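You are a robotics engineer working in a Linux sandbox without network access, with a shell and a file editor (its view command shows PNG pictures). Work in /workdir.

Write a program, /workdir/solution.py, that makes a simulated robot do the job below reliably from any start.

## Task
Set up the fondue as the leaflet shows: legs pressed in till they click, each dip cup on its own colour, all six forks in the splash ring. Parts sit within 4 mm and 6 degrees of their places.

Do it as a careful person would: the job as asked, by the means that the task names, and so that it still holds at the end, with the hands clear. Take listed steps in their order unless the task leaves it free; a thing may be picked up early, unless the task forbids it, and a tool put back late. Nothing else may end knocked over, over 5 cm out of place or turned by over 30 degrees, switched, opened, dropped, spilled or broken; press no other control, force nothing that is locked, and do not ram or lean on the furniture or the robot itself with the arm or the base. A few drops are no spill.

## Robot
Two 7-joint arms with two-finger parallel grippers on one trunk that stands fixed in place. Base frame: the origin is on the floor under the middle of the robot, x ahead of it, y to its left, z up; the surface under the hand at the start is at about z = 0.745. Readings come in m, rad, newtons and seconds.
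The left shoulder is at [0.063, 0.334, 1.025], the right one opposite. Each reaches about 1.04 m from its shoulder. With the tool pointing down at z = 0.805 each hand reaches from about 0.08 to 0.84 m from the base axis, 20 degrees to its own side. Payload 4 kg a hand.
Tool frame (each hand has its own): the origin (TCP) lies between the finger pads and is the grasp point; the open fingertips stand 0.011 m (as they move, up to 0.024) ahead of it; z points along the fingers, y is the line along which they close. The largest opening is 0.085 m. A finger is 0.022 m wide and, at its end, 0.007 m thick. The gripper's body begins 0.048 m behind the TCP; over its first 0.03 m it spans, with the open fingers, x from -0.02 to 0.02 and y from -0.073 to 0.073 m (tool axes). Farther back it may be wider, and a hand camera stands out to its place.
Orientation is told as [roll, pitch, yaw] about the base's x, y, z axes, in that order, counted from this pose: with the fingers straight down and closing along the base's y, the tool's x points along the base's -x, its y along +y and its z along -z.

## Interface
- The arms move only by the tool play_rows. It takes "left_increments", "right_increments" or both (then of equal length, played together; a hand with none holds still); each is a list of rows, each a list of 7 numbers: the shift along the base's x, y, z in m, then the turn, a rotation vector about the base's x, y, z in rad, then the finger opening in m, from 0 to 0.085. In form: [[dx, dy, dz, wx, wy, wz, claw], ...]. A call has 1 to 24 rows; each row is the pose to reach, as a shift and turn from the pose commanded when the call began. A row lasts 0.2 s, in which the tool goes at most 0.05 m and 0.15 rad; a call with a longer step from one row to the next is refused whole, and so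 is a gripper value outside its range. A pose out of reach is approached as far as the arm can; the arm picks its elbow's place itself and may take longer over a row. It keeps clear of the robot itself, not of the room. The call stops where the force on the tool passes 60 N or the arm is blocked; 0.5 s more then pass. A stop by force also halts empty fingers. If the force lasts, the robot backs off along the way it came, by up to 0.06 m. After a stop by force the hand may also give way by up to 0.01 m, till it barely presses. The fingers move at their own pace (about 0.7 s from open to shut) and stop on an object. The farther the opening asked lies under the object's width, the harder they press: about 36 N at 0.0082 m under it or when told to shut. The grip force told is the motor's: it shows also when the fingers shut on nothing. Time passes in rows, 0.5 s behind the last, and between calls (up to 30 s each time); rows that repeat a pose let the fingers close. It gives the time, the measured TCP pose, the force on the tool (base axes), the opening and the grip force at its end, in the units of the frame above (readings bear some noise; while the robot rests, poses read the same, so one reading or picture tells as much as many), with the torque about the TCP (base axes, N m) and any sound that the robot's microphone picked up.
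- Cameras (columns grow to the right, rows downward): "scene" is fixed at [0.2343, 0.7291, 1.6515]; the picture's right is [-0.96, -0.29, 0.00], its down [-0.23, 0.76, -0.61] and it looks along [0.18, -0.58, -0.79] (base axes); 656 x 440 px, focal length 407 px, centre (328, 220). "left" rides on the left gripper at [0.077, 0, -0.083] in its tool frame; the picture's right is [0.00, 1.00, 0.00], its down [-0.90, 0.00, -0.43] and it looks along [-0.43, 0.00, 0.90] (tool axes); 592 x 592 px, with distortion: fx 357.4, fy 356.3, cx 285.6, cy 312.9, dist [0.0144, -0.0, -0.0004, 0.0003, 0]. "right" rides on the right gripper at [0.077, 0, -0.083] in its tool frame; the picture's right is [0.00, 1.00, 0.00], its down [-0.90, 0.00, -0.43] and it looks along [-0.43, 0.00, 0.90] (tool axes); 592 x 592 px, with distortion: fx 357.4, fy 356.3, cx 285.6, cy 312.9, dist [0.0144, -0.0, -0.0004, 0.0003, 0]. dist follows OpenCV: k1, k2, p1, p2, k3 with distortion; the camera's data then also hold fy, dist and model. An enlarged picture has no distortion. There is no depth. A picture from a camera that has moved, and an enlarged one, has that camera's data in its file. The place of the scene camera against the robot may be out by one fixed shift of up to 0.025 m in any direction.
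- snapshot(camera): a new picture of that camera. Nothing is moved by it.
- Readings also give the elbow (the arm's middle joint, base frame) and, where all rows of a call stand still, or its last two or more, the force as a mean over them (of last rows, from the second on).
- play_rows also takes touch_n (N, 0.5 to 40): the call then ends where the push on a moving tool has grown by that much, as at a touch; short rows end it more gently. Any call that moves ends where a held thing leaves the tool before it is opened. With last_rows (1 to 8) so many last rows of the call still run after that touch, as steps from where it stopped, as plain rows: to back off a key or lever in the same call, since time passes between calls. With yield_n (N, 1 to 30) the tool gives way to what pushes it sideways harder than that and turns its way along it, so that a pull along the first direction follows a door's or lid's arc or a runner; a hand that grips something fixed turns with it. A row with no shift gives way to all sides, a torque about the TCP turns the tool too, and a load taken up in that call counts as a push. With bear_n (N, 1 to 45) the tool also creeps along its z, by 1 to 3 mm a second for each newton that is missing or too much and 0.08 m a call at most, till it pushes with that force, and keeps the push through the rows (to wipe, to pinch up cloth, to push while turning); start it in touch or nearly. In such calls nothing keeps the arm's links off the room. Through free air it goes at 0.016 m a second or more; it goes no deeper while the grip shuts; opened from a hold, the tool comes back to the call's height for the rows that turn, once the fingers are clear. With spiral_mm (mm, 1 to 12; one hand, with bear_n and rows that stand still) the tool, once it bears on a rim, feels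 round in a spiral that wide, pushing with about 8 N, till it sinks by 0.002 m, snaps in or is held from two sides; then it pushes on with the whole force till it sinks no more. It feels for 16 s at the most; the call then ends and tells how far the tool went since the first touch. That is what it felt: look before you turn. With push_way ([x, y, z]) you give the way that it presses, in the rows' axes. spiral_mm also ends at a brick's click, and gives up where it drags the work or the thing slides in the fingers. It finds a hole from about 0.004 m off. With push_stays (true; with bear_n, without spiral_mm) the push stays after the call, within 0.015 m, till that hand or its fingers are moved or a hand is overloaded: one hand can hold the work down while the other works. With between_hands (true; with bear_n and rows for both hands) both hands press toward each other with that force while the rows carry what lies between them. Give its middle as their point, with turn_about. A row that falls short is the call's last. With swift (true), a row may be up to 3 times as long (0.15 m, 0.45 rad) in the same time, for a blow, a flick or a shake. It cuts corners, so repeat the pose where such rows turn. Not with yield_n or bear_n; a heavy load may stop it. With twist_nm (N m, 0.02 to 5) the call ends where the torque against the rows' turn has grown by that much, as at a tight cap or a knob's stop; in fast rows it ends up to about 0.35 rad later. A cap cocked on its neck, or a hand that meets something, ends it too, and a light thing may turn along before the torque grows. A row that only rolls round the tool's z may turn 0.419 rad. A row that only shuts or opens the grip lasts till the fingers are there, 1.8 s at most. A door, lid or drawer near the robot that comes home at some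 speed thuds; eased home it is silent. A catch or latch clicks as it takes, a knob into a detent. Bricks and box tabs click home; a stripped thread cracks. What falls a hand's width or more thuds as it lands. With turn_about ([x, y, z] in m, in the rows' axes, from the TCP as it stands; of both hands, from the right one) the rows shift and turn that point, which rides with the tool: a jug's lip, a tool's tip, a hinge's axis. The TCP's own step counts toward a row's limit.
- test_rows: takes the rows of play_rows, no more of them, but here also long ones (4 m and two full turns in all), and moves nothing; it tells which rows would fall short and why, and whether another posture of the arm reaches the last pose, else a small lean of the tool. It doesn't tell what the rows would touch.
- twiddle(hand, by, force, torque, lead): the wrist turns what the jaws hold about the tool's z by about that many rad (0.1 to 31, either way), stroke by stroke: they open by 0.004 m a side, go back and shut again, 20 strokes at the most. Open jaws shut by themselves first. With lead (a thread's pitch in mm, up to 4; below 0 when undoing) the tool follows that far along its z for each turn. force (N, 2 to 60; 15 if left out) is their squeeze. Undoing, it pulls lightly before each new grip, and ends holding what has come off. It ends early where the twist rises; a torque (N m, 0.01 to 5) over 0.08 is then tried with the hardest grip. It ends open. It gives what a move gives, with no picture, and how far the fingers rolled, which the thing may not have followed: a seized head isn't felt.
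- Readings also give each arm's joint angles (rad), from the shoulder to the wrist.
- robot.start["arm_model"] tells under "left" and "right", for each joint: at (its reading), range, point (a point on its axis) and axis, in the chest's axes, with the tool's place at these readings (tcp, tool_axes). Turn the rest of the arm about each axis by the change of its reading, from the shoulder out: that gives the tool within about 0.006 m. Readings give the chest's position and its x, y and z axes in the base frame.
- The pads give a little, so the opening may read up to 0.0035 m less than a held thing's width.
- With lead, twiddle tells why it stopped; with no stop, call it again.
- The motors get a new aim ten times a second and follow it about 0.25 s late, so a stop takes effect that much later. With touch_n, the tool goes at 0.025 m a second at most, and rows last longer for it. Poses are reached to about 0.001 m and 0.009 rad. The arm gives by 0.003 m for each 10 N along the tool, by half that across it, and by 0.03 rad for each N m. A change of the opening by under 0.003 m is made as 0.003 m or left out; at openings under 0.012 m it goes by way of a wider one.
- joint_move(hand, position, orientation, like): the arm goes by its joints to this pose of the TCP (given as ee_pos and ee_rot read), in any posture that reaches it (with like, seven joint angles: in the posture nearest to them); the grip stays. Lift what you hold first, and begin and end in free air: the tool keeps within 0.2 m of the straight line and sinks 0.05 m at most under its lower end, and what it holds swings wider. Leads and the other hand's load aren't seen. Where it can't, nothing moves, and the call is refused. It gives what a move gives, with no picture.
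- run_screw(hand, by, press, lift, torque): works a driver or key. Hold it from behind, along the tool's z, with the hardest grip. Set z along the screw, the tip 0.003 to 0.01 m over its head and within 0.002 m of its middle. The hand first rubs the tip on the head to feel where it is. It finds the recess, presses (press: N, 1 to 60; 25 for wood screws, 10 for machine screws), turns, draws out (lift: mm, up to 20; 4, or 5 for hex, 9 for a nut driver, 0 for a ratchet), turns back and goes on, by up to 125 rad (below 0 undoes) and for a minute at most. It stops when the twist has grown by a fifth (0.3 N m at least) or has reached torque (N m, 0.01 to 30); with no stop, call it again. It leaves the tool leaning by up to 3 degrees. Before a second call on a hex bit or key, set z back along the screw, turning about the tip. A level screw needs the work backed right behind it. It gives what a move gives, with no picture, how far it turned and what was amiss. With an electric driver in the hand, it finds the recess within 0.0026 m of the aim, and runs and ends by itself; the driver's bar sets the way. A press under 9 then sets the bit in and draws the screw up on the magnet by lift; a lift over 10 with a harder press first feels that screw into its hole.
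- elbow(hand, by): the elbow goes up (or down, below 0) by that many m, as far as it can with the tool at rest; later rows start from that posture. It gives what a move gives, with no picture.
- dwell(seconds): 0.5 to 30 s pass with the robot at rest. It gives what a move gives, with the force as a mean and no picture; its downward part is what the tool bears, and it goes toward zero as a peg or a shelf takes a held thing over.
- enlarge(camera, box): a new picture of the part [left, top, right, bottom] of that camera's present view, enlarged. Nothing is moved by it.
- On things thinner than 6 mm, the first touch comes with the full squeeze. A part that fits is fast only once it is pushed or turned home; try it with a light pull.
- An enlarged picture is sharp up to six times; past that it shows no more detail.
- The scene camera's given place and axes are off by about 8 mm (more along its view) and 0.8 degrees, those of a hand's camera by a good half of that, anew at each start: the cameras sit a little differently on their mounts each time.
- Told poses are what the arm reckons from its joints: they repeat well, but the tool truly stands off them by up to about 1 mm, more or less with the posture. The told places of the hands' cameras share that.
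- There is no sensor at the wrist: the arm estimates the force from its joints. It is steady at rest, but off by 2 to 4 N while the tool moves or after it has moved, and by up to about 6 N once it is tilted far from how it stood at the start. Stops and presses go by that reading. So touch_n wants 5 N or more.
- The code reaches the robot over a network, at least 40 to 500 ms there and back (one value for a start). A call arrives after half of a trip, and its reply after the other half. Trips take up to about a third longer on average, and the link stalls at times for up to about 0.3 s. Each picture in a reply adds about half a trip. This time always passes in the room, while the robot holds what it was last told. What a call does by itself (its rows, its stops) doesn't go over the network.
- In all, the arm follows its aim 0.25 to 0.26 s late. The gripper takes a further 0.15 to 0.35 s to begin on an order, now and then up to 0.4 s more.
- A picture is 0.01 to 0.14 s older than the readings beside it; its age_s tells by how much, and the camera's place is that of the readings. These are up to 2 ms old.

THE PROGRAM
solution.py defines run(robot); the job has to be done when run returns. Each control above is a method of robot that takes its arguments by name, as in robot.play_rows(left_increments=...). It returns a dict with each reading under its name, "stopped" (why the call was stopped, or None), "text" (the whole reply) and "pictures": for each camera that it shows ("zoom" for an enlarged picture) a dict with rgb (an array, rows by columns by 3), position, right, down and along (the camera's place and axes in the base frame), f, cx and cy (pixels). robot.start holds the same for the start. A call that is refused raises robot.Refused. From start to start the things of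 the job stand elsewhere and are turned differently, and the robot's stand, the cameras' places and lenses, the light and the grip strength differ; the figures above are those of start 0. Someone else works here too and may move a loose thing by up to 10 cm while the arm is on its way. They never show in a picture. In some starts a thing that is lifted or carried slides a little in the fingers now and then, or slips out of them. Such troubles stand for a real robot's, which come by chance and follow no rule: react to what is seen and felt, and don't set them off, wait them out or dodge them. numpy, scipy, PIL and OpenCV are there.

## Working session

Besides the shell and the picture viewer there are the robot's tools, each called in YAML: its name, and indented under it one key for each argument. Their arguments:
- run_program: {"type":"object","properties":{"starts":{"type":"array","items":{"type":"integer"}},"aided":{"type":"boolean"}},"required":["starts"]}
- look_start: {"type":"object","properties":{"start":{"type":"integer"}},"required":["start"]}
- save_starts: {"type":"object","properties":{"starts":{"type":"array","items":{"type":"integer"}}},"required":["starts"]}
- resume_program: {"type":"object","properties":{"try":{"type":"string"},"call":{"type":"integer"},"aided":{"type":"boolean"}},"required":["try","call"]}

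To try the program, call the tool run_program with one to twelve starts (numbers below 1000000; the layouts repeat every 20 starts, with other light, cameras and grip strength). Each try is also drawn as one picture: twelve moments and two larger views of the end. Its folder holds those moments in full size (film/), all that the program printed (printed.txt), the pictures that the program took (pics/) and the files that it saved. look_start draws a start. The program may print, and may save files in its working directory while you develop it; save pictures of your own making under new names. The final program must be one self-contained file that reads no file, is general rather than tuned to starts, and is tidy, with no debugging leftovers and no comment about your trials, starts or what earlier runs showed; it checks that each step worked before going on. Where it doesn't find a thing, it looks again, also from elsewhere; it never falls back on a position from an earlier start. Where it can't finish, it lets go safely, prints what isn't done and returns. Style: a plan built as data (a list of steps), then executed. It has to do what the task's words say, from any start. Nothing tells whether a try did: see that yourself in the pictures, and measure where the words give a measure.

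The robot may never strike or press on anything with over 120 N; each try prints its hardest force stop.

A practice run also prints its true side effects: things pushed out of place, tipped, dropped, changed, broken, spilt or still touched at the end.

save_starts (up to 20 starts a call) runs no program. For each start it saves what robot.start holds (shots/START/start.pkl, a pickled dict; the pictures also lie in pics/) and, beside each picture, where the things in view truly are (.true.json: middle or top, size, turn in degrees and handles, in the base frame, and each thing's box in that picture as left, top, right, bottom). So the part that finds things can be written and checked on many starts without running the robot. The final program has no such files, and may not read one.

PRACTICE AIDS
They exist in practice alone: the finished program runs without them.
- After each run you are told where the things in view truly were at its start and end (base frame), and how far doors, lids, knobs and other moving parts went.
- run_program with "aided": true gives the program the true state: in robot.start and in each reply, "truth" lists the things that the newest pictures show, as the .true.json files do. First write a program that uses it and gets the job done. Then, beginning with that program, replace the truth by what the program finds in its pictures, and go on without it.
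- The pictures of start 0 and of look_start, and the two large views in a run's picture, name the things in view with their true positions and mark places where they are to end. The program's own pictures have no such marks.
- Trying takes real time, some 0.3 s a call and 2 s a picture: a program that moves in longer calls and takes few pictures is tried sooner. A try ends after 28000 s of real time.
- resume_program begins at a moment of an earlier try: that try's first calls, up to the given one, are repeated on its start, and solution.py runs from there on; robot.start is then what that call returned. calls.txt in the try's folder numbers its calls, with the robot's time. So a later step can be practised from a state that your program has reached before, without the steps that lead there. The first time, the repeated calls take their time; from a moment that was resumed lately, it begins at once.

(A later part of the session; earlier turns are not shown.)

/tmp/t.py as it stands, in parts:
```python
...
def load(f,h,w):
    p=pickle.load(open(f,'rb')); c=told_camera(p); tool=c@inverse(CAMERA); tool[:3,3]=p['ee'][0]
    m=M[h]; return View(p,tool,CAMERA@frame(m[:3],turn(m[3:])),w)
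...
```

```bash
cd /workdir; cat dev/tv.py; cat dev/mot1.py; cat dev/sheet.py; cat solution.py | head -80
```

```text
import pickle,time,json,sys
for f in('p1_base','p2_parts','p3_see'): exec(open(f'dev/{f}.py').read())
np.set_printoptions(suppress=True,precision=2,linewidth=200)
M=pickle.load(open('dev/mount0.pkl','rb'))
def load(f,h,w):
    p=pickle.load(open(f,'rb')); c=told_camera(p); tool=c@inverse(CAMERA); tool[:3,3]=p['ee'][0]
    m=M[h]; return View(p,tool,CAMERA@frame(m[:3],turn(m[3:])),w)
def overlay(v,items):
    im=np.clip(255*(np.clip(v.image,0,255)/255)**.7,0,255); im[v.clear<1]*=(1,.8,1.); im[v.clear<1]+=(25,0,25); im=np.clip(im,0,255).astype(np.uint8)
    for shape,pose in items:
        P=shape.outline(carry(inverse(pose),v.camera[:3,3]))[0][0]
        for u in v.project(P,pose):
            if abs(u).max()<2000: cv2.circle(im,tuple((u*16).astype(int)),16,(0,255,0),-1,cv2.LINE_AA,4)
    return im[:,:,::-1]
if __name__=='__main__':
  ims=[]
  R='runs/007_start0/'
  for n,h,w,k,p in (('leg_pre','L',.035,LEG,(.5115,.281,.748,0)),('leg_up','L',.0137,LEG,(.5118,.281,.808,0)),('leg_done','L',.035,LEG,(.4735,.0047,.7574,0)),
    ('ring_grip','L',.0087,POT_RING,(.3274,.3953,.745,0.01)),('pot_grip','R',.0034,POT,(.2985,-.242,.745,.02)),('fork_pre','R',.035,FORK,(.5235,-.2335,.757,0)),('fork_up','R',.0137,FORK,(.5235,-.2335,.956,0)),
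    ('../006_start0/pot1','R',.085,POT,(.2985,-.242,.745,.02)),('../006_start0/reg1','L',.085,REGULATOR,(.391,.237,.745,.3))):
    v=load(R+n+'.pkl',h,w); t=time.time(); pose,s=slide_to([v],k.shape,upright(*p),.004,.0005)
    pose,sup=fit([v],k.shape,pose,[.003,.003,.001,1e-4,1e-4,.05 if k.folds else 1e-4]); print(n,round(s,2),round(sup,2),pose[:3,3]*1e3,yaw_of(pose)/DEG,time.time()-t); ims.append(overlay(v,[(k.shape,pose)]))
  sys.path.insert(0,'dev'); import sheet; sheet.sheet(ims,'/tmp/a.png',3,1,1,592)
import numpy as np, pickle, time
from scipy.spatial.transform import Rotation as Rot
R0=np.diag([-1.,1.,-1.])
def rmat(rpy): return Rot.from_euler('xyz',rpy).as_matrix()@R0
def tool(yaw,lean=0.,side=0.):
    return Rot.from_euler('z',yaw).as_matrix()@Rot.from_rotvec([side,-lean,0]).as_matrix()@R0
class Bot:
    def __init__(s,robot):
        s.r=robot; s.last=robot.start; s.g={h:0.085 for h in('left','right')}; s.n=0
    def pose(s,h): return np.array(s.last[h+'_ee_pos']),rmat(s.last[h+'_ee_rot'])
    def go(s,h,p=None,R=None,g=None,v=0.045,w=0.14,hold=0,**kw):
        p0,Ra=s.pose(h)
        p=p0 if p is None else np.array(p,float); R=Ra if R is None else R; g=s.g[h] if g is None else g; s.g[h]=g
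        rv=Rot.from_matrix(R@Ra.T).as_rotvec(); d=p-p0
        n=int(max(1,np.ceil(np.linalg.norm(d)/v),np.ceil(np.linalg.norm(rv)/w)))
        k=0
        while k<n:
            m=min(n-k,24-hold)
            rows=[[*(d*(i+1)/n),*(rv*(i+1)/n),g] for i in range(m)]
            k+=m
            if k==n: rows+=[rows[-1]]*hold
            s.last=s.r.play_rows(**{h+'_increments':[[float(x) for x in r] for r in rows]},**kw)
            if s.last['stopped']:
                print('STOP',s.last['stopped']); break
        q,Q=s.pose(h)
        extra=[l for l in s.last['text'].split('\n') if not l.startswith(('hardest','stops so','left_','right_','chest','time','left joints','right joints'))]
        print(h,'t',s.last['time'],'to',np.round(p,3),'err mm',np.round((q-p)*1e3,1),np.round(Rot.from_matrix(Q@R.T).as_rotvec()*1e3),'q',np.round(s.last[h+'_joint angles'],2),'elb',np.round(s.last[h+'_elbow'],2),'F',s.last[h+'_contact_force'],'w',s.last[h+'_gripper_width'],extra or '')
        return s.last
    def save(s,name,pic):
        pickle.dump(pic,open(name+'.pkl','wb'))
    def zoom(b,h,P,size,name):
        p,R=b.pose(h)
        d=R.T@(np.array(P)-p)-[0.077,0,-0.083]; z=d@[-0.43,0,0.903]
        uv=np.array([285.6+357*d[1]/z,312.9+357*(d@[-0.903,0,-0.43])/z]); s=max(50,size/2*357/z)
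        box=[int(max(0,uv[0]-s)),int(max(0,uv[1]-s)),int(min(592,uv[0]+s)),int(min(592,uv[1]+s))]
        r=b.r.enlarge(camera=h,box=box); b.save(name,dict(r['pictures']['zoom'],ee=b.pose(h),hand=h))
    def snap(b,h,name):
        r=b.r.snapshot(camera=h); b.save(name,dict(r['pictures'][h],ee=b.pose(h),hand=h))
def fk(model,q):
    R=np.eye(3); t=np.zeros(3); pts=[];axs=[]
    for a,p,d in zip(np.array(model['axis']),np.array(model['point']),np.array(q)-model['at']):
        a=a/np.linalg.norm(a); pts.append(R@p+t); axs.append(R@a)
        Q=Rot.from_rotvec(a*d).as_matrix(); t=t+R@(p-Q@p); R=R@Q
    T=np.array(model['tool_axes']).T
    return R@model['tcp']+t+[0,0,1.0248],R@T,np.array(pts)+[0,0,1.0248],np.array(axs)
def ik(model,h,p,R,yaw):
    s=1 if h=='left' else -1
    sh=np.array([0.06,0.33*s]); w=p-0.31*R[:,2]; hd=np.arctan2(w[1]-sh[1],w[0]-sh[0])
    q=np.array([-s*hd,0.4,0,1.4,0,1.35,np.pi-s*(yaw-hd)]); free=[0,1,3,4,5,6]
    for _ in range(30):
        P,Q,pts,axs=fk(model,q)
        e=np.r_[p-P,Rot.from_matrix(R@Q.T).as_rotvec()]
        if np.abs(e).max()<1e-4: return q
        J=np.c_[np.cross(axs,P-pts),axs].T[:,free]
        d=np.linalg.solve(J.T@J+1e-5*np.eye(6),J.T@e); q[free]+=d*min(1,0.4/np.abs(d).max())
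def jgo(b,h,p,yaw,lean=0,side=0):
    R=tool(yaw,lean,side); p=np.array(p,float); q=ik(b.r.start['arm_model'][h],h,p,R,yaw)
    t=b.last['time']
    b.last=b.r.joint_move(hand=h,position=list(map(float,p)),orientation=list(map(float,Rot.from_matrix(R@R0).as_euler('xyz'))),like=list(map(float,q)))
    P,Q=b.pose(h)
    print('J',h,'dt',round(b.last['time']-t,1),'like',np.round(q,2),'got',np.round(b.last[h+'_joint angles'],2),'err',np.round((P-p)*1e3,1),np.round(Rot.from_matrix(Q@R.T).as_rotvec()*1e3),'elb',np.round(b.last[h+'_elbow'],2),b.last['stopped'])
Bot.jgo=jgo
import sys,pickle,numpy as np,cv2
def load(f):
    if f.endswith('.pkl'): return pickle.load(open(f,'rb'))['rgb'][:,:,::-1]
    return cv2.imread(f)
def sheet(fs,out,cols=3,rot=False,gain=1.0,size=592):
    ims=[load(f) if isinstance(f,str) else f for f in fs]
    rows=(len(ims)+cols-1)//cols
    W=np.zeros((rows*size,cols*size,3),np.uint8)
    for k,im in enumerate(ims):
        if rot: im=im[::-1,::-1]
        s=size/max(im.shape[:2])
        if s!=1: im=cv2.resize(np.ascontiguousarray(im),None,fx=s,fy=s,interpolation=cv2.INTER_AREA)
        im=np.clip(255*(im/255.)**(1/gain),0,255).astype(np.uint8)
        W[(k//cols)*size:(k//cols)*size+im.shape[0],(k%cols)*size:(k%cols)*size+im.shape[1]]=im[:size,:size]
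    cv2.imwrite(out,W)
if __name__=='__main__':
    a=sys.argv; sheet(a[6:],a[1],int(a[2]),int(a[3]),float(a[4]),int(a[5]))
import numpy as np, pickle, time
from scipy.spatial.transform import Rotation as Rot
R0=np.diag([-1.,1.,-1.])
def rmat(rpy): return Rot.from_euler('xyz',rpy).as_matrix()@R0
def tool(yaw,lean=0.,side=0.):
    return Rot.from_euler('z',yaw).as_matrix()@Rot.from_rotvec([side,-lean,0]).as_matrix()@R0
class Bot:
    def __init__(s,robot):
        s.r=robot; s.last=robot.start; s.g={h:0.085 for h in('left','right')}; s.n=0
    def pose(s,h): return np.array(s.last[h+'_ee_pos']),rmat(s.last[h+'_ee_rot'])
    def go(s,h,p=None,R=None,g=None,v=0.045,w=0.14,hold=0,**kw):
        p0,Ra=s.pose(h)
        p=p0 if p is None else np.array(p,float); R=Ra if R is None else R; g=s.g[h] if g is None else g; s.g[h]=g
        rv=Rot.from_matrix(R@Ra.T).as_rotvec(); d=p-p0
        n=int(max(1,np.ceil(np.linalg.norm(d)/v),np.ceil(np.linalg.norm(rv)/w)))
        k=0
        while k<n:
            m=min(n-k,24-hold)
            rows=[[*(d*(i+1)/n),*(rv*(i+1)/n),g] for i in range(m)]
            k+=m
            if k==n: rows+=[rows[-1]]*hold
            s.last=s.r.play_rows(**{h+'_increments':[[float(x) for x in r] for r in rows]},**kw)
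            if s.last['stopped']:
                print('STOP',s.last['stopped']); break
        q,Q=s.pose(h)
        extra=[l for l in s.last['text'].split('\n') if not l.startswith(('hardest','stops so','left_','right_','chest','time','left joints','right joints'))]
        print(h,'t',s.last['time'],'to',np.round(p,3),'err mm',np.round((q-p)*1e3,1),np.round(Rot.from_matrix(Q@R.T).as_rotvec()*1e3),'q',np.round(s.last[h+'_joint angles'],2),'elb',np.round(s.last[h+'_elbow'],2),'F',s.last[h+'_contact_force'],'w',s.last[h+'_gripper_width'],extra or '')
        return s.last
    def save(s,name,pic):
        pickle.dump(pic,open(name+'.pkl','wb'))
    def zoom(b,h,P,size,name):
        p,R=b.pose(h)
        d=R.T@(np.array(P)-p)-[0.077,0,-0.083]; z=d@[-0.43,0,0.903]
        uv=np.array([285.6+357*d[1]/z,312.9+357*(d@[-0.903,0,-0.43])/z]); s=max(50,size/2*357/z)
        box=[int(max(0,uv[0]-s)),int(max(0,uv[1]-s)),int(min(592,uv[0]+s)),int(min(592,uv[1]+s))]
        r=b.r.enlarge(camera=h,box=box); b.save(name,dict(r['pictures']['zoom'],ee=b.pose(h),hand=h))
    def snap(b,h,name):
        r=b.r.snapshot(camera=h); b.save(name,dict(r['pictures'][h],ee=b.pose(h),hand=h))
def fk(model,q):
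    R=np.eye(3); t=np.zeros(3); pts=[];axs=[]
    for a,p,d in zip(np.array(model['axis']),np.array(model['point']),np.array(q)-model['at']):
        a=a/np.linalg.norm(a); pts.append(R@p+t); axs.append(R@a)
        Q=Rot.from_rotvec(a*d).as_matrix(); t=t+R@(p-Q@p); R=R@Q
    T=np.array(model['tool_axes']).T
    return R@model['tcp']+t+[0,0,1.0248],R@T,np.array(pts)+[0,0,1.0248],np.array(axs)
def ik(model,h,p,R,yaw):
    s=1 if h=='left' else -1
    sh=np.array([0.06,0.33*s]); w=p-0.31*R[:,2]; hd=np.arctan2(w[1]-sh[1],w[0]-sh[0])
    q=np.array([-s*hd,0.4,0,1.4,0,1.35,np.pi-s*(yaw-hd)]); free=[0,1,3,4,5,6]
    for _ in range(30):
        P,Q,pts,axs=fk(model,q)
        e=np.r_[p-P,Rot.from_matrix(R@Q.T).as_rotvec()]
        if np.abs(e).max()<1e-4: return q
        J=np.c_[np.cross(axs,P-pts),axs].T[:,free]
        d=np.linalg.solve(J.T@J+1e-5*np.eye(6),J.T@e); q[free]+=d*min(1,0.4/np.abs(d).max())
def jgo(b,h,p,yaw,lean=0,side=0):
    R=tool(yaw,lean,side); p=np.array(p,float); q=ik(b.r.start['arm_model'][h],h,p,R,yaw)
    t=b.last['time']
    b.last=b.r.joint_move(hand=h,position=list(map(float,p)),orientation=list(map(float,Rot.from_matrix(R@R0).as_euler('xyz'))),like=list(map(float,q)))
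    P,Q=b.pose(h)
    print('J',h,'dt',round(b.last['time']-t,1),'like',np.round(q,2),'got',np.round(b.last[h+'_joint angles'],2),'err',np.round((P-p)*1e3,1),np.round(Rot.from_matrix(Q@R.T).as_rotvec()*1e3),'elb',np.round(b.last[h+'_elbow'],2),b.last['stopped'])
Bot.jgo=jgo
def run(robot):
    import io,contextlib
    with open('log.txt','w') as f, contextlib.redirect_stdout(f): main(robot)
def rows(b,h,R,tag='',**kw):
    b.last=b.r.play_rows(**{h+'_increments':[[*map(float,r),0,0,0,b.g[h]] for r in R]},**kw); show(b,h,tag)
def show(b,h,tag):
    r=b.last; extra=[l for l in r['text'].split('\n') if not l.startswith(('hardest','stops so','left_','right_','chest','time','left joints','right joints'))]
    print(tag,r['time'],r[h+'_ee_pos'],r[h+'_ee_rot'],'F',r[h+'_contact_force'],r[h+'_ft_torque'],r[h+'_gripper_width'],r[h+'_finger_force'],extra or '')
def grip(b,h,g): b.g[h]=g; rows(b,h,[[0,0,0]],'grip')
def dz(b,h,d,n,tag='',**kw): rows(b,h,[[0,0,d*(i+1)/n] for i in range(n)],tag,**kw)
def main(robot):
    b=Bot(robot); h='left'
    b.jgo('right',[0.40,-0.3,1.1],-0.8)
    b.jgo(h,[0.5115,0.281,0.9],0.5)
    for k in range(3): rows(b,h,[[0,0,0]],'zero')
    b.last=robot.dwell(seconds=1); show(b,h,'dwell')
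    for k in range(4): rows(b,h,[[0.0003,0,0]],'+.3x')
    for k in range(4): rows(b,h,[[-0.0003,0,0]]*3,'-.3x held')
```

View /workdir/start0/pics/000_scene.png

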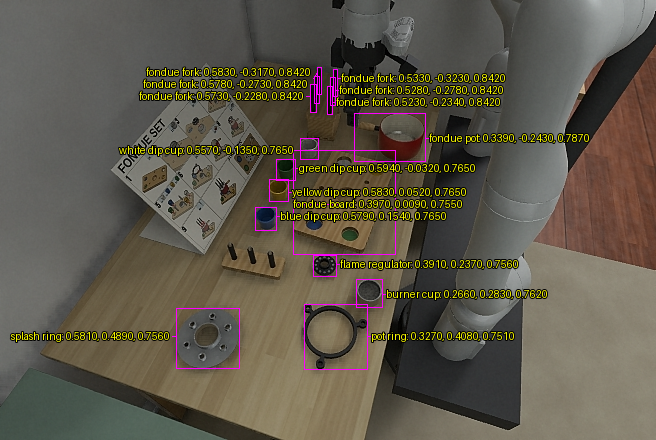

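```bash
cd /workdir; ls shots/0 shots/0/pics; python3 - <<'E'
import json,pickle
d=json.load(open([__import__('glob').glob('shots/0/**/*scene*.true.json',recursive=True)][0][0]))
print(json.dumps(d)[:4000])
s=pickle.load(open('shots/0/start.pkl','rb'))
print(s.keys()); print(s['arm_model']); print({k:(v if k!='rgb' else v.shape) for k,v in s['pictures']['left'].items()})
E
cat runs/007_start0/log.txt | cut -c1-260 | tail -70
```

```text
shots/0:
pics
start.pkl

shots/0/pics:
000_left.json
000_left.png
000_left.true.json
000_right.json
000_right.png
000_right.true.json
000_scene.json
000_scene.png
000_scene.true.json
{"time_s": 0.0, "things": [{"name": "fondue board", "centre": [0.397, 0.009, 0.755], "size": [0.32, 0.196, 0.021], "yaw": -93.0, "tilt": 0, "foot_top_z": [0.745, 0.766], "box": [293, 150, 395, 254]}, {"name": "burner cup", "centre": [0.266, 0.283, 0.762], "size": [0.058, 0.058, 0.034], "yaw": -99.0, "tilt": 0, "foot_top_z": [0.745, 0.779], "box": [356, 279, 382, 307]}, {"name": "flame regulator", "centre": [0.391, 0.237, 0.756], "size": [0.058, 0.057, 0.021], "yaw": 18.0, "tilt": 0, "foot_top_z": [0.745, 0.766], "box": [313, 255, 336, 276]}, {"name": "pot ring", "centre": [0.327, 0.408, 0.751], "size": [0.15, 0.146, 0.012], "yaw": 1.0, "tilt": 0, "foot_top_z": [0.745, 0.757], "box": [304, 304, 367, 369]}, {"name": "fondue pot", "centre": [0.339, -0.243, 0.787], "size": [0.214, 0.134, 0.085], "yaw": 1.0, "tilt": 0, "foot_top_z": [0.745, 0.83], "box": [354, 113, 425, 161]}, {"name": "splash ring", "centre": [0.581, 0.489, 0.756], "size": [0.136, 0.134, 0.023], "yaw": 43.0, "tilt": 0, "foot_top_z": [0.745, 0.768], "box": [176, 308, 239, 368]}, {"name": "fondue fork", "centre": [0.523, -0.234, 0.842], "size": [0.014, 0.014, 0.17], "yaw": -83.0, "tilt": 0, "foot_top_z":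 [0.757, 0.927], "box": [327, 86, 332, 114]}, {"name": "fondue fork", "centre": [0.528, -0.278, 0.842], "size": [0.014, 0.014, 0.17], "yaw": -83.0, "tilt": 0, "foot_top_z": [0.757, 0.927], "box": [330, 77, 335, 105]}, {"name": "fondue fork", "centre": [0.533, -0.323, 0.842], "size": [0.014, 0.014, 0.17], "yaw": -83.0, "tilt": 0, "foot_top_z": [0.757, 0.927], "box": [333, 69, 337, 96]}, {"name": "fondue fork", "centre": [0.573, -0.228, 0.842], "size": [0.014, 0.014, 0.17], "yaw": -83.0, "tilt": 0, "foot_top_z": [0.757, 0.927], "box": [310, 84, 316, 112]}, {"name": "fondue fork", "centre": [0.578, -0.273, 0.842], "size": [0.014, 0.014, 0.17], "yaw": -83.0, "tilt": 0, "foot_top_z": [0.757, 0.927], "box": [314, 76, 319, 103]}, {"name": "fondue fork", "centre": [0.583, -0.317, 0.842], "size": [0.014, 0.014, 0.17], "yaw": -83.0, "tilt": 0, "foot_top_z": [0.757, 0.927], "box": [317, 67, 321, 94]}, {"name": "green dip cup", "centre": [0.594, -0.032, 0.765], "size": [0.054, 0.054, 0.04], "yaw": -90.0, "tilt": 0, "foot_top_z": [0.745, 0.785], "box": [276, 159, 295, 180]}, {"name": "yellow dip cup", "centre": [0.583, 0.052, 0.765], "size": [0.054, 0.054, 0.04], "yaw": -106.0, "tilt": 0, "foot_top_z": [0.745, 0.785], "box": [269, 179, 288, 201]}, {"name": "blue dip cup", "centre": [0.579, 0.154, 0.765], "size": [0.054, 0.054, 0.04], "yaw": -67.0, "tilt": 0, "foot_top_z": [0.745, 0.785], "box": [255, 207, 276, 230]}, {"name": "white dip cup", "centre": [0.557, -0.135, 0.765], "size": [0.054, 0.054, 0.04], "yaw": 106.0, "tilt": 0, "foot_top_z": [0.745, 0.785], "box": [300, 138, 318, 159]}]}
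dict_keys(['stopped', 'text', 'time', 'left_ee_pos', 'left_ee_rot', 'left_contact_force', 'left_ft_torque', 'left_gripper_width', 'left_finger_force', 'left_joint angles', 'left_elbow', 'right_ee_pos', 'right_ee_rot', 'right_contact_force', 'right_ft_torque', 'right_gripper_width', 'right_finger_force', 'right_joint angles', 'right_elbow', 'chest position', 'chest axes', 'pictures', 'arm_model'])
{'left': {'at': [0.65188, 0.1604, 0.00541, 1.37741, -0.00122, 1.60326, 2.49338], 'range': [[-3.05433, 3.05433], [-2.19911, 2.19911], [-3.05433, 3.05433], [0.03491, 2.53073], [-3.05433, 3.05433], [-2.04204, 2.04204], [-3.05433, 3.05433]], 'point': [[0.06, 0.33, -0.1284], [0.0633, 0.3343, 0.0], [0.0938, 0.319, 0.2077], [0.1167, 0.2935, 0.4154], [0.2791, 0.1629, 0.4222], [0.3635, 0.099, 0.4257], [0.3635, 0.0987, 0.2583]], 'axis': [[0.0, 0.0, -1.0], [0.6067, 0.7949, 0.0], [0.127, -0.0969, 0.9872], [0.6024, 0.7982, 0.0009], [0.7977, -0.6021, 0.033], [0.6025, 0.7982, -0.0004], [0.0002, -0.0006, -1.0]], 'slides': [False, False, False, False, False, False, False], 'tcp': [0.3635, 0.0986, 0.1162], 'tool_axes': [[-1.0, -0.0017, -0.0002], [-0.0017, 1.0, -0.0006], [0.0002, -0.0006, -1.0]]}, 'right': {'at': [-0.58905, 0.46548, -1.13115, 1.49069, 0.42202, 1.44862, 2.59007], 'range': [[-3.05433, 3.05433], [-2.19911, 2.19911], [-3.05433, 3.05433], [0.03491, 2.53073], [-3.05433, 3.05433], [-2.04204, 2.04204], [-3.05433, 3.05433]], 'point': [[0.06, -0.33, -0.1284], [0.057, -0.3345, 0.0], [0.132, -0.3922, 0.188], [0.2077, -0.4396, 0.3786], [0.3813, -0.3262, 0.3564], [0.4709, -0.2711, 0.3438], [0.4713, -0.2707, 0.1763]], 'axis': [[0.0, 0.0, 1.0], [0.5556, 0.8315, 0.0], [-0.3732, 0.2494, -0.8936], [-0.4358, 0.8031, 0.4062], [-0.8463, -0.5194, 0.1189], [-0.5231, 0.8523, -0.0006], [-0.0028, -0.001, 1.0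]], 'slides': [False, False, False, False, False, False, False], 'tcp': [0.4717, -0.2706, 0.0343], 'tool_axes': [[-1.0, 0.0011, -0.0028], [0.0011, 1.0, 0.0011], [0.0028, 0.001, -1.0]]}}
{'position': array([0.2872, 0.0971, 1.2227]), 'right': array([-0.002,  1.   , -0.   ]), 'down': array([0.9028, 0.0018, 0.43  ]), 'along': array([ 4.300e-01,  9.000e-04, -9.028e-01]), 'f': 357.4, 'cx': 285.6, 'cy': 312.9, 'fy': 356.3, 'dist': array([ 0.0144, -0.    , -0.0004,  0.0003,  0.    ]), 'model': 'radial', 'age_s': 0.04, 'rgb': (592, 592, 3)}
J right dt 3.6 like [0.08 0.07 0.   1.61 0.   1.46 2.26] got [ 0.04  0.07 -0.04  1.61  0.    1.46  2.26] err [-0.2 -0.2 -0.2] [0. 3. 1.] elb [ 0.09 -0.33  1.44] None
J left dt 2.7 like [ 0.11  0.5   0.    1.71 -0.    0.94  2.54] got [ 0.08  0.5  -0.04  1.7   0.02  0.94  2.52] err [0.7 0.7 0. ] [ 3. -1.  1.] elb [0.26 0.32 1.4 ] None
zero 7.1 [0.512, 0.2813, 0.9003] [0.002, -0.002, 0.499] F [0.0, 0.1, 0.8] [0.06, -0.04, 0.11] 0.0851 0.1 
zero 7.9 [0.512, 0.2812, 0.9003] [0.002, -0.002, 0.499] F [-0.2, 0.0, 0.7] [0.07, -0.04, 0.12] 0.0851 0.0 
zero 8.6 [0.512, 0.2812, 0.9003] [0.002, -0.002, 0.499] F [0.1, 0.1, 0.6] [0.07, -0.01, 0.11] 0.0851 0.1 
dwell 10.2 [0.512, 0.2812, 0.9003] [0.002, -0.002, 0.499] F [0.0, 0.0, 0.8] [0.08, -0.02, 0.12] 0.0851 0.1 
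+.3x 11.0 [0.512, 0.2812, 0.9003] [0.002, -0.002, 0.499] F [-0.1, 0.2, 0.6] [0.06, -0.05, 0.13] 0.0851 0.1 
+.3x 11.8 [0.512, 0.2812, 0.9003] [0.002, -0.002, 0.499] F [0.0, 0.1, 0.8] [0.07, -0.02, 0.11] 0.0851 0.0 
+.3x 12.6 [0.512, 0.2812, 0.9003] [0.002, -0.002, 0.499] F [-0.1, 0.2, 0.5] [0.04, -0.04, 0.12] 0.0851 0.0 
+.3x 13.3 [0.5129, 0.2814, 0.9001] [0.002, -0.002, 0.499] F [-0.5, -0.6, 0.3] [0.08, -0.04, 0.06] 0.0851 0.0 
-.3x held 14.5 [0.5129, 0.2814, 0.9002] [0.002, -0.002, 0.499] F [-0.8, -0.5, 0.6] [0.06, -0.09, 0.07] 0.0851 0.0 
-.3x held 15.7 [0.5117, 0.2811, 0.9004] [0.002, -0.002, 0.499] F [-1.1, 0.1, 0.2] [0.04, -0.18, 0.03] 0.0851 0.1 
-.3x held 16.9 [0.5117, 0.2811, 0.9003] [0.002, -0.002, 0.499] F [-1.1, -0.2, 0.3] [0.06, -0.2, 0.05] 0.0851 0.1 
-.3x held 18.1 [0.5117, 0.2811, 0.9003] [0.002, -0.002, 0.499] F [-1.1, -0.1, 0.4] [0.06, -0.21, 0.03] 0.0851 0.0 
down10 19.6 [0.511, 0.2811, 0.8895] [0.002, -0.002, 0.499] F [0.3, 0.5, 1.4] [0.01, -0.05, 0.0] 0.0851 0.1 
down10 21.2 [0.5116, 0.281, 0.8798] [0.002, -0.002, 0.499] F [-0.5, 0.1, 1.4] [0.12, 0.0, -0.03] 0.0851 0.1 
up10 22.8 [0.5111, 0.281, 0.8899] [0.002, -0.002, 0.499] F [-0.9, 0.9, -1.3] [-0.04, -0.03, 0.0] 0.0851 0.0 
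up10 24.5 [0.512, 0.281, 0.9003] [0.002, -0.004, 0.499] F [0.1, -0.9, -0.8] [0.14, 0.01, -0.16] 0.0851 0.0 
down10 held 26.2 [0.5111, 0.281, 0.8898] [0.002, -0.002, 0.499] F [0.5, 1.1, 1.3] [-0.15, 0.07, 0.04] 0.0851 0.1 
down10 held 28.0 [0.5115, 0.2811, 0.8805] [0.002, -0.002, 0.499] F [0.1, -0.1, 1.8] [0.12, -0.06, 0.1] 0.0851 0.1 
grip 29.6 [0.5115, 0.281, 0.8806] [0.002, -0.002, 0.499] F [0.0, 0.1, 1.7] [0.1, -0.07, 0.09] 0.035 0.0 
left t 30.4 to [0.511 0.281 0.86 ] err mm [-0.6  0.4 -1. ] [-5.  2. -1.] q [ 0.07  0.56 -0.05  1.76  0.03  0.83  2.51] elb [0.28 0.32 1.38] F [0.5, 0.4, 1.4] w 0.035 
left t 32.1 to [0.511 0.281 0.812] err mm [ 0.  -0.3 -0.1] [ 3.  4. -1.] q [ 0.07  0.65 -0.05  1.79  0.05  0.71  2.49] elb [0.31 0.32 1.36] F [0.1, 0.4, 2.9] w 0.035 
grip 33.5 [0.5115, 0.2807, 0.8122] [0.003, 0.002, 0.499] F [0.3, 0.2, 3.2] [0.08, 0.06, 0.07] 0.0141 35.7 
lift 35.4 [0.5119, 0.2808, 0.8723] [0.002, 0.0, 0.501] F [-1.0, -0.7, -2.4] [0.23, -0.27, -0.01] 0.0137 36.0 
left t 36.6 to [0.511 0.281 0.93 ] err mm [-0.1  0.   0.7] [ 2. -4.  3.] q [ 0.06  0.46 -0.06  1.66  0.04  1.02  2.5 ] elb [0.24 0.32 1.4 ] F [1.8, -0.3, -1.6] w 0.0137 
left t 38.6 to [0.473 0.005 0.93 ] err mm [-0.2 -0.1 -1.3] [ 3.  2. -0.] q [ 0.55  0.62 -0.2   1.39  0.13  1.15  2.38] elb [0.27 0.21 1.37] F [-0.4, 1.0, -0.9] w 0.0137 
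left t 40.4 to [0.473 0.005 0.845] err mm [0.7 0.5 0. ] [-4.  2.  0.] q [ 0.54  0.72 -0.2   1.5   0.16  0.93  2.35] elb [0.3  0.19 1.34] F [0.6, 0.6, 1.1] w 0.0137 
left t 41.1 to [0.473 0.005 0.845] err mm [-0.2 -1.   0.4] [-4.  0. -2.] q [ 0.55  0.72 -0.2   1.5   0.16  0.93  2.35] elb [0.3  0.19 1.34] F [1.5, 1.4, 0.2] w 0.0137 
in 44.8 [0.4735, 0.0048, 0.8228] [-0.002, -0.002, -0.002] F [-0.3, 0.5, 1.6] [0.12, -0.1, 0.02] 0.0137 36.6 ["stopped in row 15 (left hand): the force on the tool changed by as much as was asked; the commanded pose now lies on the row's line, as far along as t
press 45.8 [0.4733, 0.0047, 0.8228] [-0.002, -0.003, -0.002] F [0.8, 0.9, 4.7] [0.19, -0.04, 0.0] 0.0137 35.8 
press 46.8 [0.4736, 0.0046, 0.8227] [-0.002, -0.002, -0.002] F [-1.2, 1.5, 8.9] [0.24, -0.02, 0.01] 0.0137 35.1 
press 47.7 [0.4737, 0.0044, 0.8226] [0.0, -0.003, -0.002] F [-1.1, 2.3, 12.2] [0.29, 0.0, 0.01] 0.0137 35.7 
press 48.7 [0.4738, 0.0043, 0.8225] [0.0, -0.003, -0.002] F [-1.8, 2.9, 15.4] [0.37, 0.04, 0.01] 0.0137 35.8 
press 49.7 [0.4741, 0.0047, 0.8217] [-0.002, -0.003, -0.002] F [-2.0, 4.1, 18.0] [0.21, 0.14, 0.04] 0.0137 36.0 ['heard: snap']
press 50.7 [0.4741, 0.0047, 0.8216] [-0.002, -0.003, -0.002] F [-2.9, 4.2, 21.1] [0.23, 0.18, 0.07] 0.0137 36.0 
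grip 52.4 [0.4742, 0.0047, 0.8216] [-0.002, -0.002, -0.002] F [0.0, -0.5, 1.3] [0.04, -0.01, 0.04] 0.0353 0.1 
 53.8 [0.4733, 0.0044, 0.8915] [-0.002, -0.002, -0.002] F [-2.4, 0.8, -1.1] [-0.04, -0.41, 0.01] 0.0353 0.0 
left t 54.9 to [0.473 0.005 0.96 ] err mm [-0.2 -0.1 -0.4] [-1. -1. -0.] q [ 0.52  0.6  -0.26  1.34  0.15  1.22  2.36] elb [0.27 0.22 1.37] F [-0.6, -0.7, -1.5] w 0.0353 
J left dt 3.2 like [-0.41  0.02  0.    2.31  0.    0.81  2.5 ] got [-0.29  0.02  0.12  2.31 -0.    0.81  2.5 ] err [-0.5  0.  -0.1] [ 2. -4. -3.] elb [0.06 0.34 1.45] None
left t 59.3 to [0.279 0.423 0.79 ] err mm [ 0.2 -0.6 -0.2] [-0.  8.  4.] q [-0.4   0.43  0.    2.5   0.02  0.21  2.47] elb [0.22 0.4  1.41] F [0.5, 0.8, 0.7] w 0.0353 
left t 60.3 to [0.279 0.423 0.772] err mm [0.4 0.2 0.2] [-6. -2.  4.] q [-0.43  0.5  -0.02  2.53  0.02  0.11  2.48] elb [0.24 0.42 1.39] F [-0.7, 0.7, 2.4] w 0.0353 
grip 61.5 [0.2791, 0.4232, 0.7718] [-0.005, 0.002, 1.058] F [-0.8, 0.8, 1.7] [-0.21, -0.08, 0.09] 0.0087 35.7 
lift 63.2 [0.2786, 0.4235, 0.8221] [-0.003, 0.004, 1.056] F [-0.9, 0.4, -2.4] [0.03, -0.08, -0.08] 0.0087 36.7 
ring 64.8 [0.2787, 0.4236, 0.8218] [-0.003, 0.004, 1.058] F [-1.1, 0.0, -2.6] [0.14, -0.11, -0.07] 0.0087 35.9 
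down 67.5 [0.2789, 0.4237, 0.7717] [-0.005, 0.004, 1.058] F [-0.2, 0.3, -1.0] [0.13, -0.05, -0.04] 0.0087 35.5 
grip 68.7 [0.2787, 0.4237, 0.7718] [-0.005, 0.004, 1.058] F [-0.6, 0.5, -0.3] [0.03, -0.13, -0.03] 0.035 0.1 
 70.4 [0.2785, 0.4231, 0.9224] [-0.005, 0.002, 1.058] F [-0.2, 0.0, -0.3] [-0.04, -0.04, -0.09] 0.035 0.0 
grip 72.2 [0.3998, -0.3, 1.1] [-0.002, 0.002, -0.798] F [0.1, 0.6, -1.7] [-0.1, 0.03, 0.02] 0.035 0.0 
J right dt 2.2 like [ 0.44  0.14  0.    2.05 -0.    0.95  1.92] got [ 0.37  0.14 -0.08  2.05  0.02  0.95  1.89] err [-0.6  0.6  0. ] [-1. -1. -4.] elb [ 0.12 -0.31  1.44] None
right t 75.6 to [ 0.345 -0.195  0.86 ] err mm [ 0.1 -0.4 -0.2] [-1.  1.  3.] q [ 0.42  0.32 -0.02  2.2   0.01  0.63  1.91] elb [ 0.18 -0.28  1.42] F [0.7, 0.4, 2.1] w 0.035 
right t 77.0 to [ 0.345 -0.195  0.822] err mm [ 0.  -0.2  0.2] [-1.  1.  3.] q [ 0.42  0.42 -0.02  2.24  0.02  0.48  1.9 ] elb [ 0.22 -0.27  1.41] F [0.8, -0.4, 0.6] w 0.035 
grip 78.4 [0.3453, -0.1958, 0.8227] [-0.002, 0.0, -0.778] F [0.6, -0.6, -1.3] [-0.1, 0.05, 0.15] 0.0034 32.4 
lift 81.1 [0.3456, -0.1954, 0.8721] [0.007, 0.002, -0.782] F [0.5, 0.1, -7.2] [0.17, -0.08, -0.03] 0.0034 32.4 
pot 82.7 [0.3456, -0.1954, 0.8719] [0.005, 0.002, -0.782] F [0.5, 0.1, -7.2] [0.19, -0.1, -0.03] 0.0034 32.5 
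down 89.2 [0.3455, -0.1952, 0.8228] [-0.002, 0.0, -0.782] F [-0.2, 0.0, -1.5] [0.08, 0.07, 0.17] 0.0034 32.6 
grip 90.4 [0.3455, -0.1951, 0.8219] [-0.002, 0.0, -0.782] F [0.0, 0.7, 1.7] [-0.17, -0.04, -0.07] 0.035 0.1 
 92.0 [0.3452, -0.1956, 0.9731] [0.002, 0.0, -0.782] F [0.1, -0.3, -2.5] [-0.15, 0.16, -0.02] 0.035 0.0 
right t 93.0 to [ 0.345 -0.195  1.05 ] err mm [ 0.7  0.1 -0.7] [-0. -0.  2.] q [ 0.39  0.03 -0.05  1.82  0.    1.29  1.92] elb [ 0.08 -0.33  1.44] F [-0.7, 1.1, -0.2] w 0.035 
J right dt 2.1 like [0.31 0.27 0.   1.74 0.22 0.89 2.41] got [ 0.28  0.27 -0.04  1.74  0.23  0.9   2.4 ] err [0.5 0.  0.1] [1. 3. 0.] elb [ 0.17 -0.3   1.43] None
right t 97.4 to [ 0.524 -0.234  0.925] err mm [-0.5  0.   0.1] [ 1.  2. -1.] q [ 0.3   0.37 -0.02  1.88  0.29  0.67  2.31] elb [ 0.21 -0.29  1.42] F [1.4, -1.5, 1.1] w 0.035 
grip 98.8 [0.523, -0.2334, 0.9251] [0.0, -0.299, -0.302] F [1.3, -1.6, 1.0] [0.22, 0.18, 0.21] 0.0137 35.6 
lift 101.5 [0.5229, -0.2334, 1.025] [0.002, -0.298, -0.3] F [0.9, 1.1, -1.5] [-0.27, -0.16, -0.14] 0.0137 36.2 
lift 103.1 [0.5228, -0.2332, 1.1244] [0.0, -0.298, -0.302] F [0.1, 0.3, -1.0] [-0.13, -0.03, 0.03] 0.0137 36.5 
down 105.1 [0.5234, -0.2333, 1.0244] [0.002, -0.298, -0.302] F [0.2, 0.2, 1.0] [0.0, 0.22, 0.07] 0.0137 35.6 
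down 109.7 [0.5229, -0.2333, 0.9253] [0.0, -0.298, -0.3] F [0.7, 1.2, 1.8] [-0.27, 0.21, 0.09] 0.0137 35.8 
grip 111.2 [0.5229, -0.2333, 0.9253] [0.0, -0.298, -0.3] F [0.7, 1.2, 1.8] [-0.28, 0.22, 0.08] 0.035 0.0 
 112.8 [0.5222, -0.2332, 1.0252] [0.002, -0.298, -0.3] F [-0.1, -1.1, 0.4] [0.02, -0.1, 0.06] 0.035 0.0 
```

```bash
cd /workdir; R=runs/006_start0; ls $R pics; python3 dev/sheet.py /tmp/a.png 3 1 1.3 592 $R/L0.pkl $R/L1.pkl $R/R0.pkl $R/forks0.pkl $R/forks1.pkl $R/pot1.pkl
```

```text
pics:

runs/006_start0:
L0.pkl
L1.pkl
L2.pkl
L3.pkl
R0.pkl
R1.pkl
R2.pkl
R3.pkl
blue0.pkl
blue1.pkl
blue2.pkl
burner0.pkl
burner1.pkl
calls.txt
film
film.png
forks0.pkl
forks1.pkl
forks2.pkl
legs0.pkl
legs1.pkl
legs2.pkl
log.txt
pics
pot0.pkl
pot1.pkl
pot2.pkl
printed.txt
reg0.pkl
reg1.pkl
ring0.pkl
ring1.pkl
solution.py
splash0.pkl
splash1.pkl
splash2.pkl
```

View /tmp/a.png

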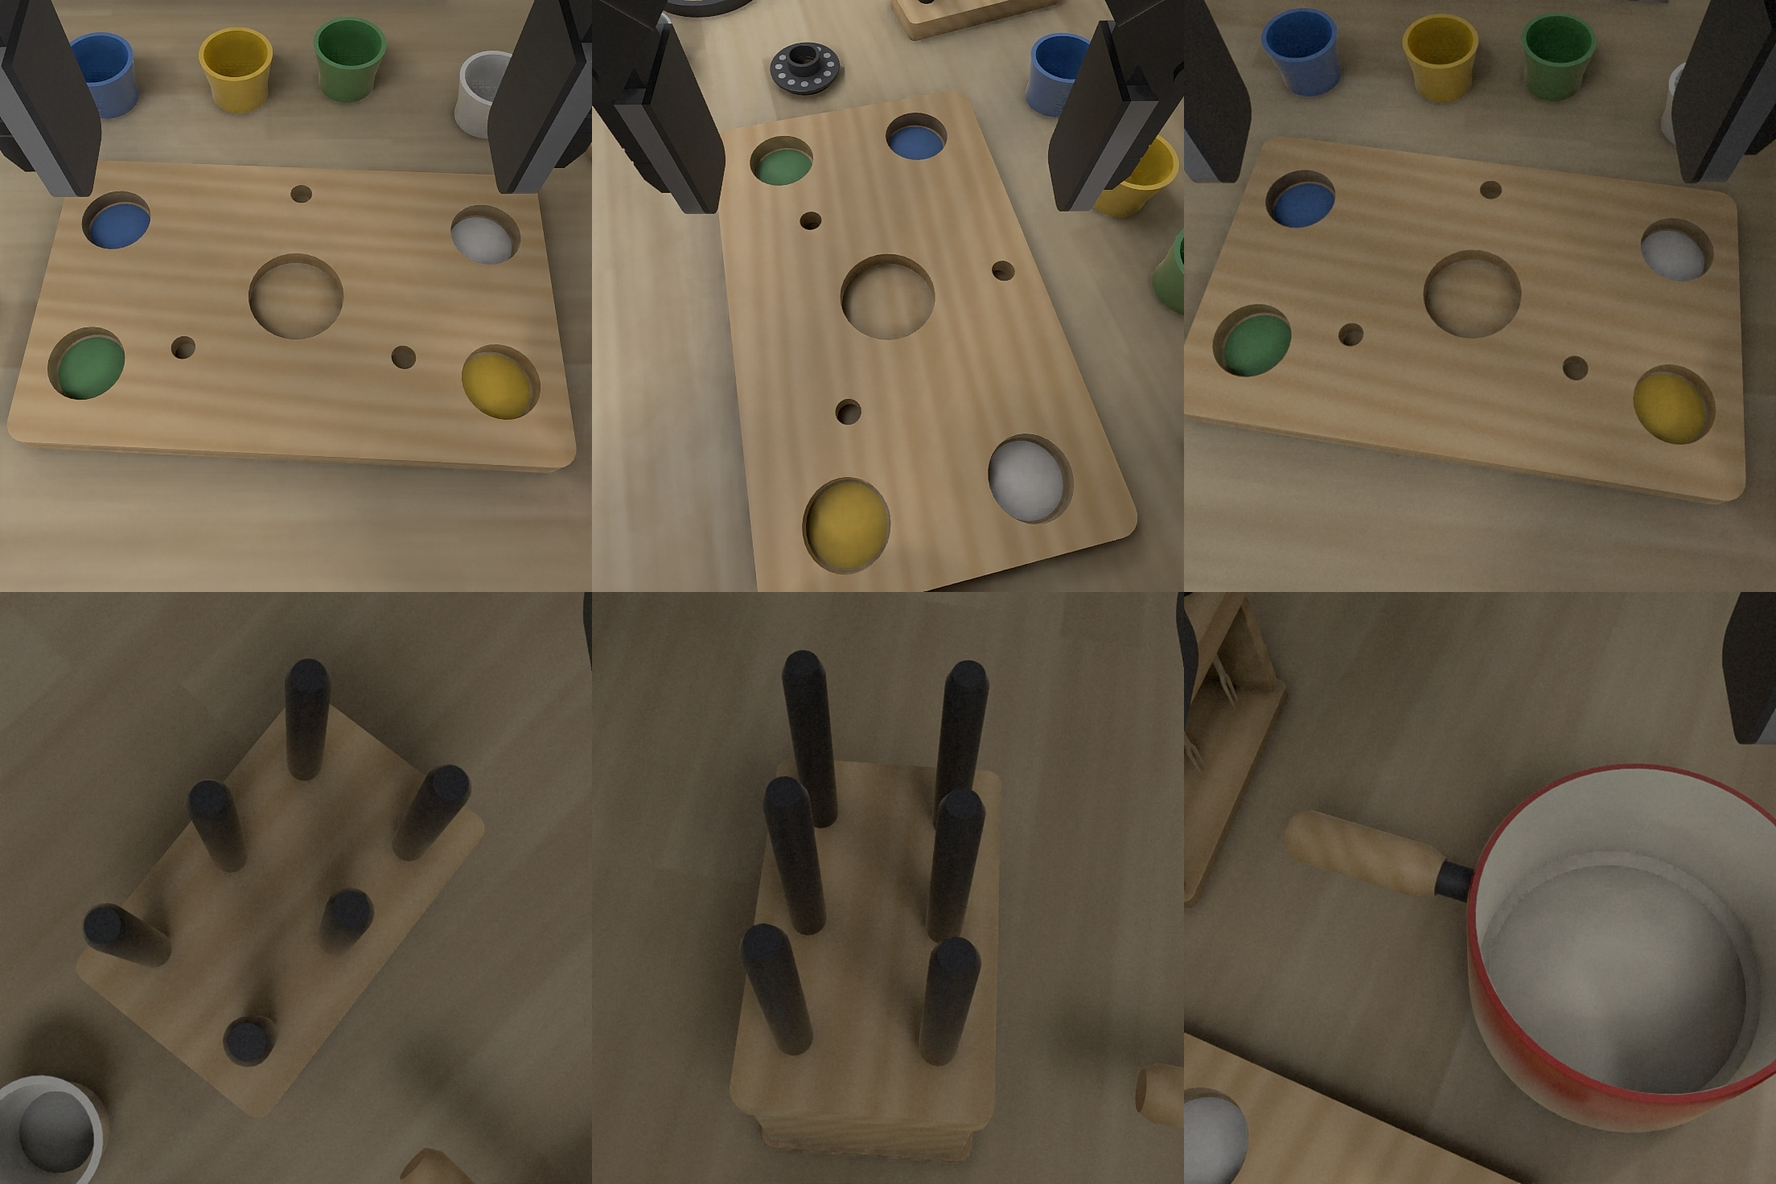

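```bash
cd /workdir; python3 dev/tv.py; ls runs/007_start0; ls start0 start0/pics; ls /tmp/*.png | head -50
```

```text
leg_pre 0.68 0.73 [511.15 280.83 747.65] -4.972518236719962e-07 0.03408241271972656
leg_up 0.48 0.6 [509.92 280.01 807.74] 1.047247733887766e-07 0.034343719482421875
leg_done 0.55 0.65 [472.7    4.93 755.16] -1.7834030060178586e-07 0.033905744552612305
ring_grip 0.38 0.89 [328.18 396.58 745.13] 1.9079847707487263 0.04154086112976074
pot_grip 0.1 0.33 [ 298.93 -241.39  745.15] 1.1459063492721049 0.034467458724975586
fork_pre 0.54 0.66 [ 526.46 -232.54  754.08] 1.0907236860876678e-06 0.03171277046203613
fork_up 0.68 0.55 [ 525.15 -232.28  955.32] 1.1717599139302413e-06 0.03650403022766113
../006_start0/pot1 0.49 0.65 [ 299.33 -240.95  744.47] 1.12084257298853 0.03722548484802246
../006_start0/reg1 0.83 0.79 [391.96 236.78 744.45] 17.659658081894015 0.04299426078796387
calls.txt
film
film.png
fork_grip.pkl
fork_pre.pkl
fork_scene.pkl
fork_tip.pkl
fork_up.pkl
leg_done.pkl
leg_grip.pkl
leg_hover.pkl
leg_in.pkl
leg_pre.pkl
leg_snap.pkl
leg_up.pkl
log.txt
pics
pot_grip.pkl
pot_scene.pkl
pot_up.pkl
pot_up2.pkl
printed.txt
ring_grip.pkl
ring_up.pkl
solution.py
start0:
pics

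start0/pics:
000_left.json
000_left.png
000_right.json
000_right.png
000_scene.json
000_scene.png
/tmp/a.png
/tmp/b.png
/tmp/c.png
/tmp/sc0.png
/tmp/sc1.png
```

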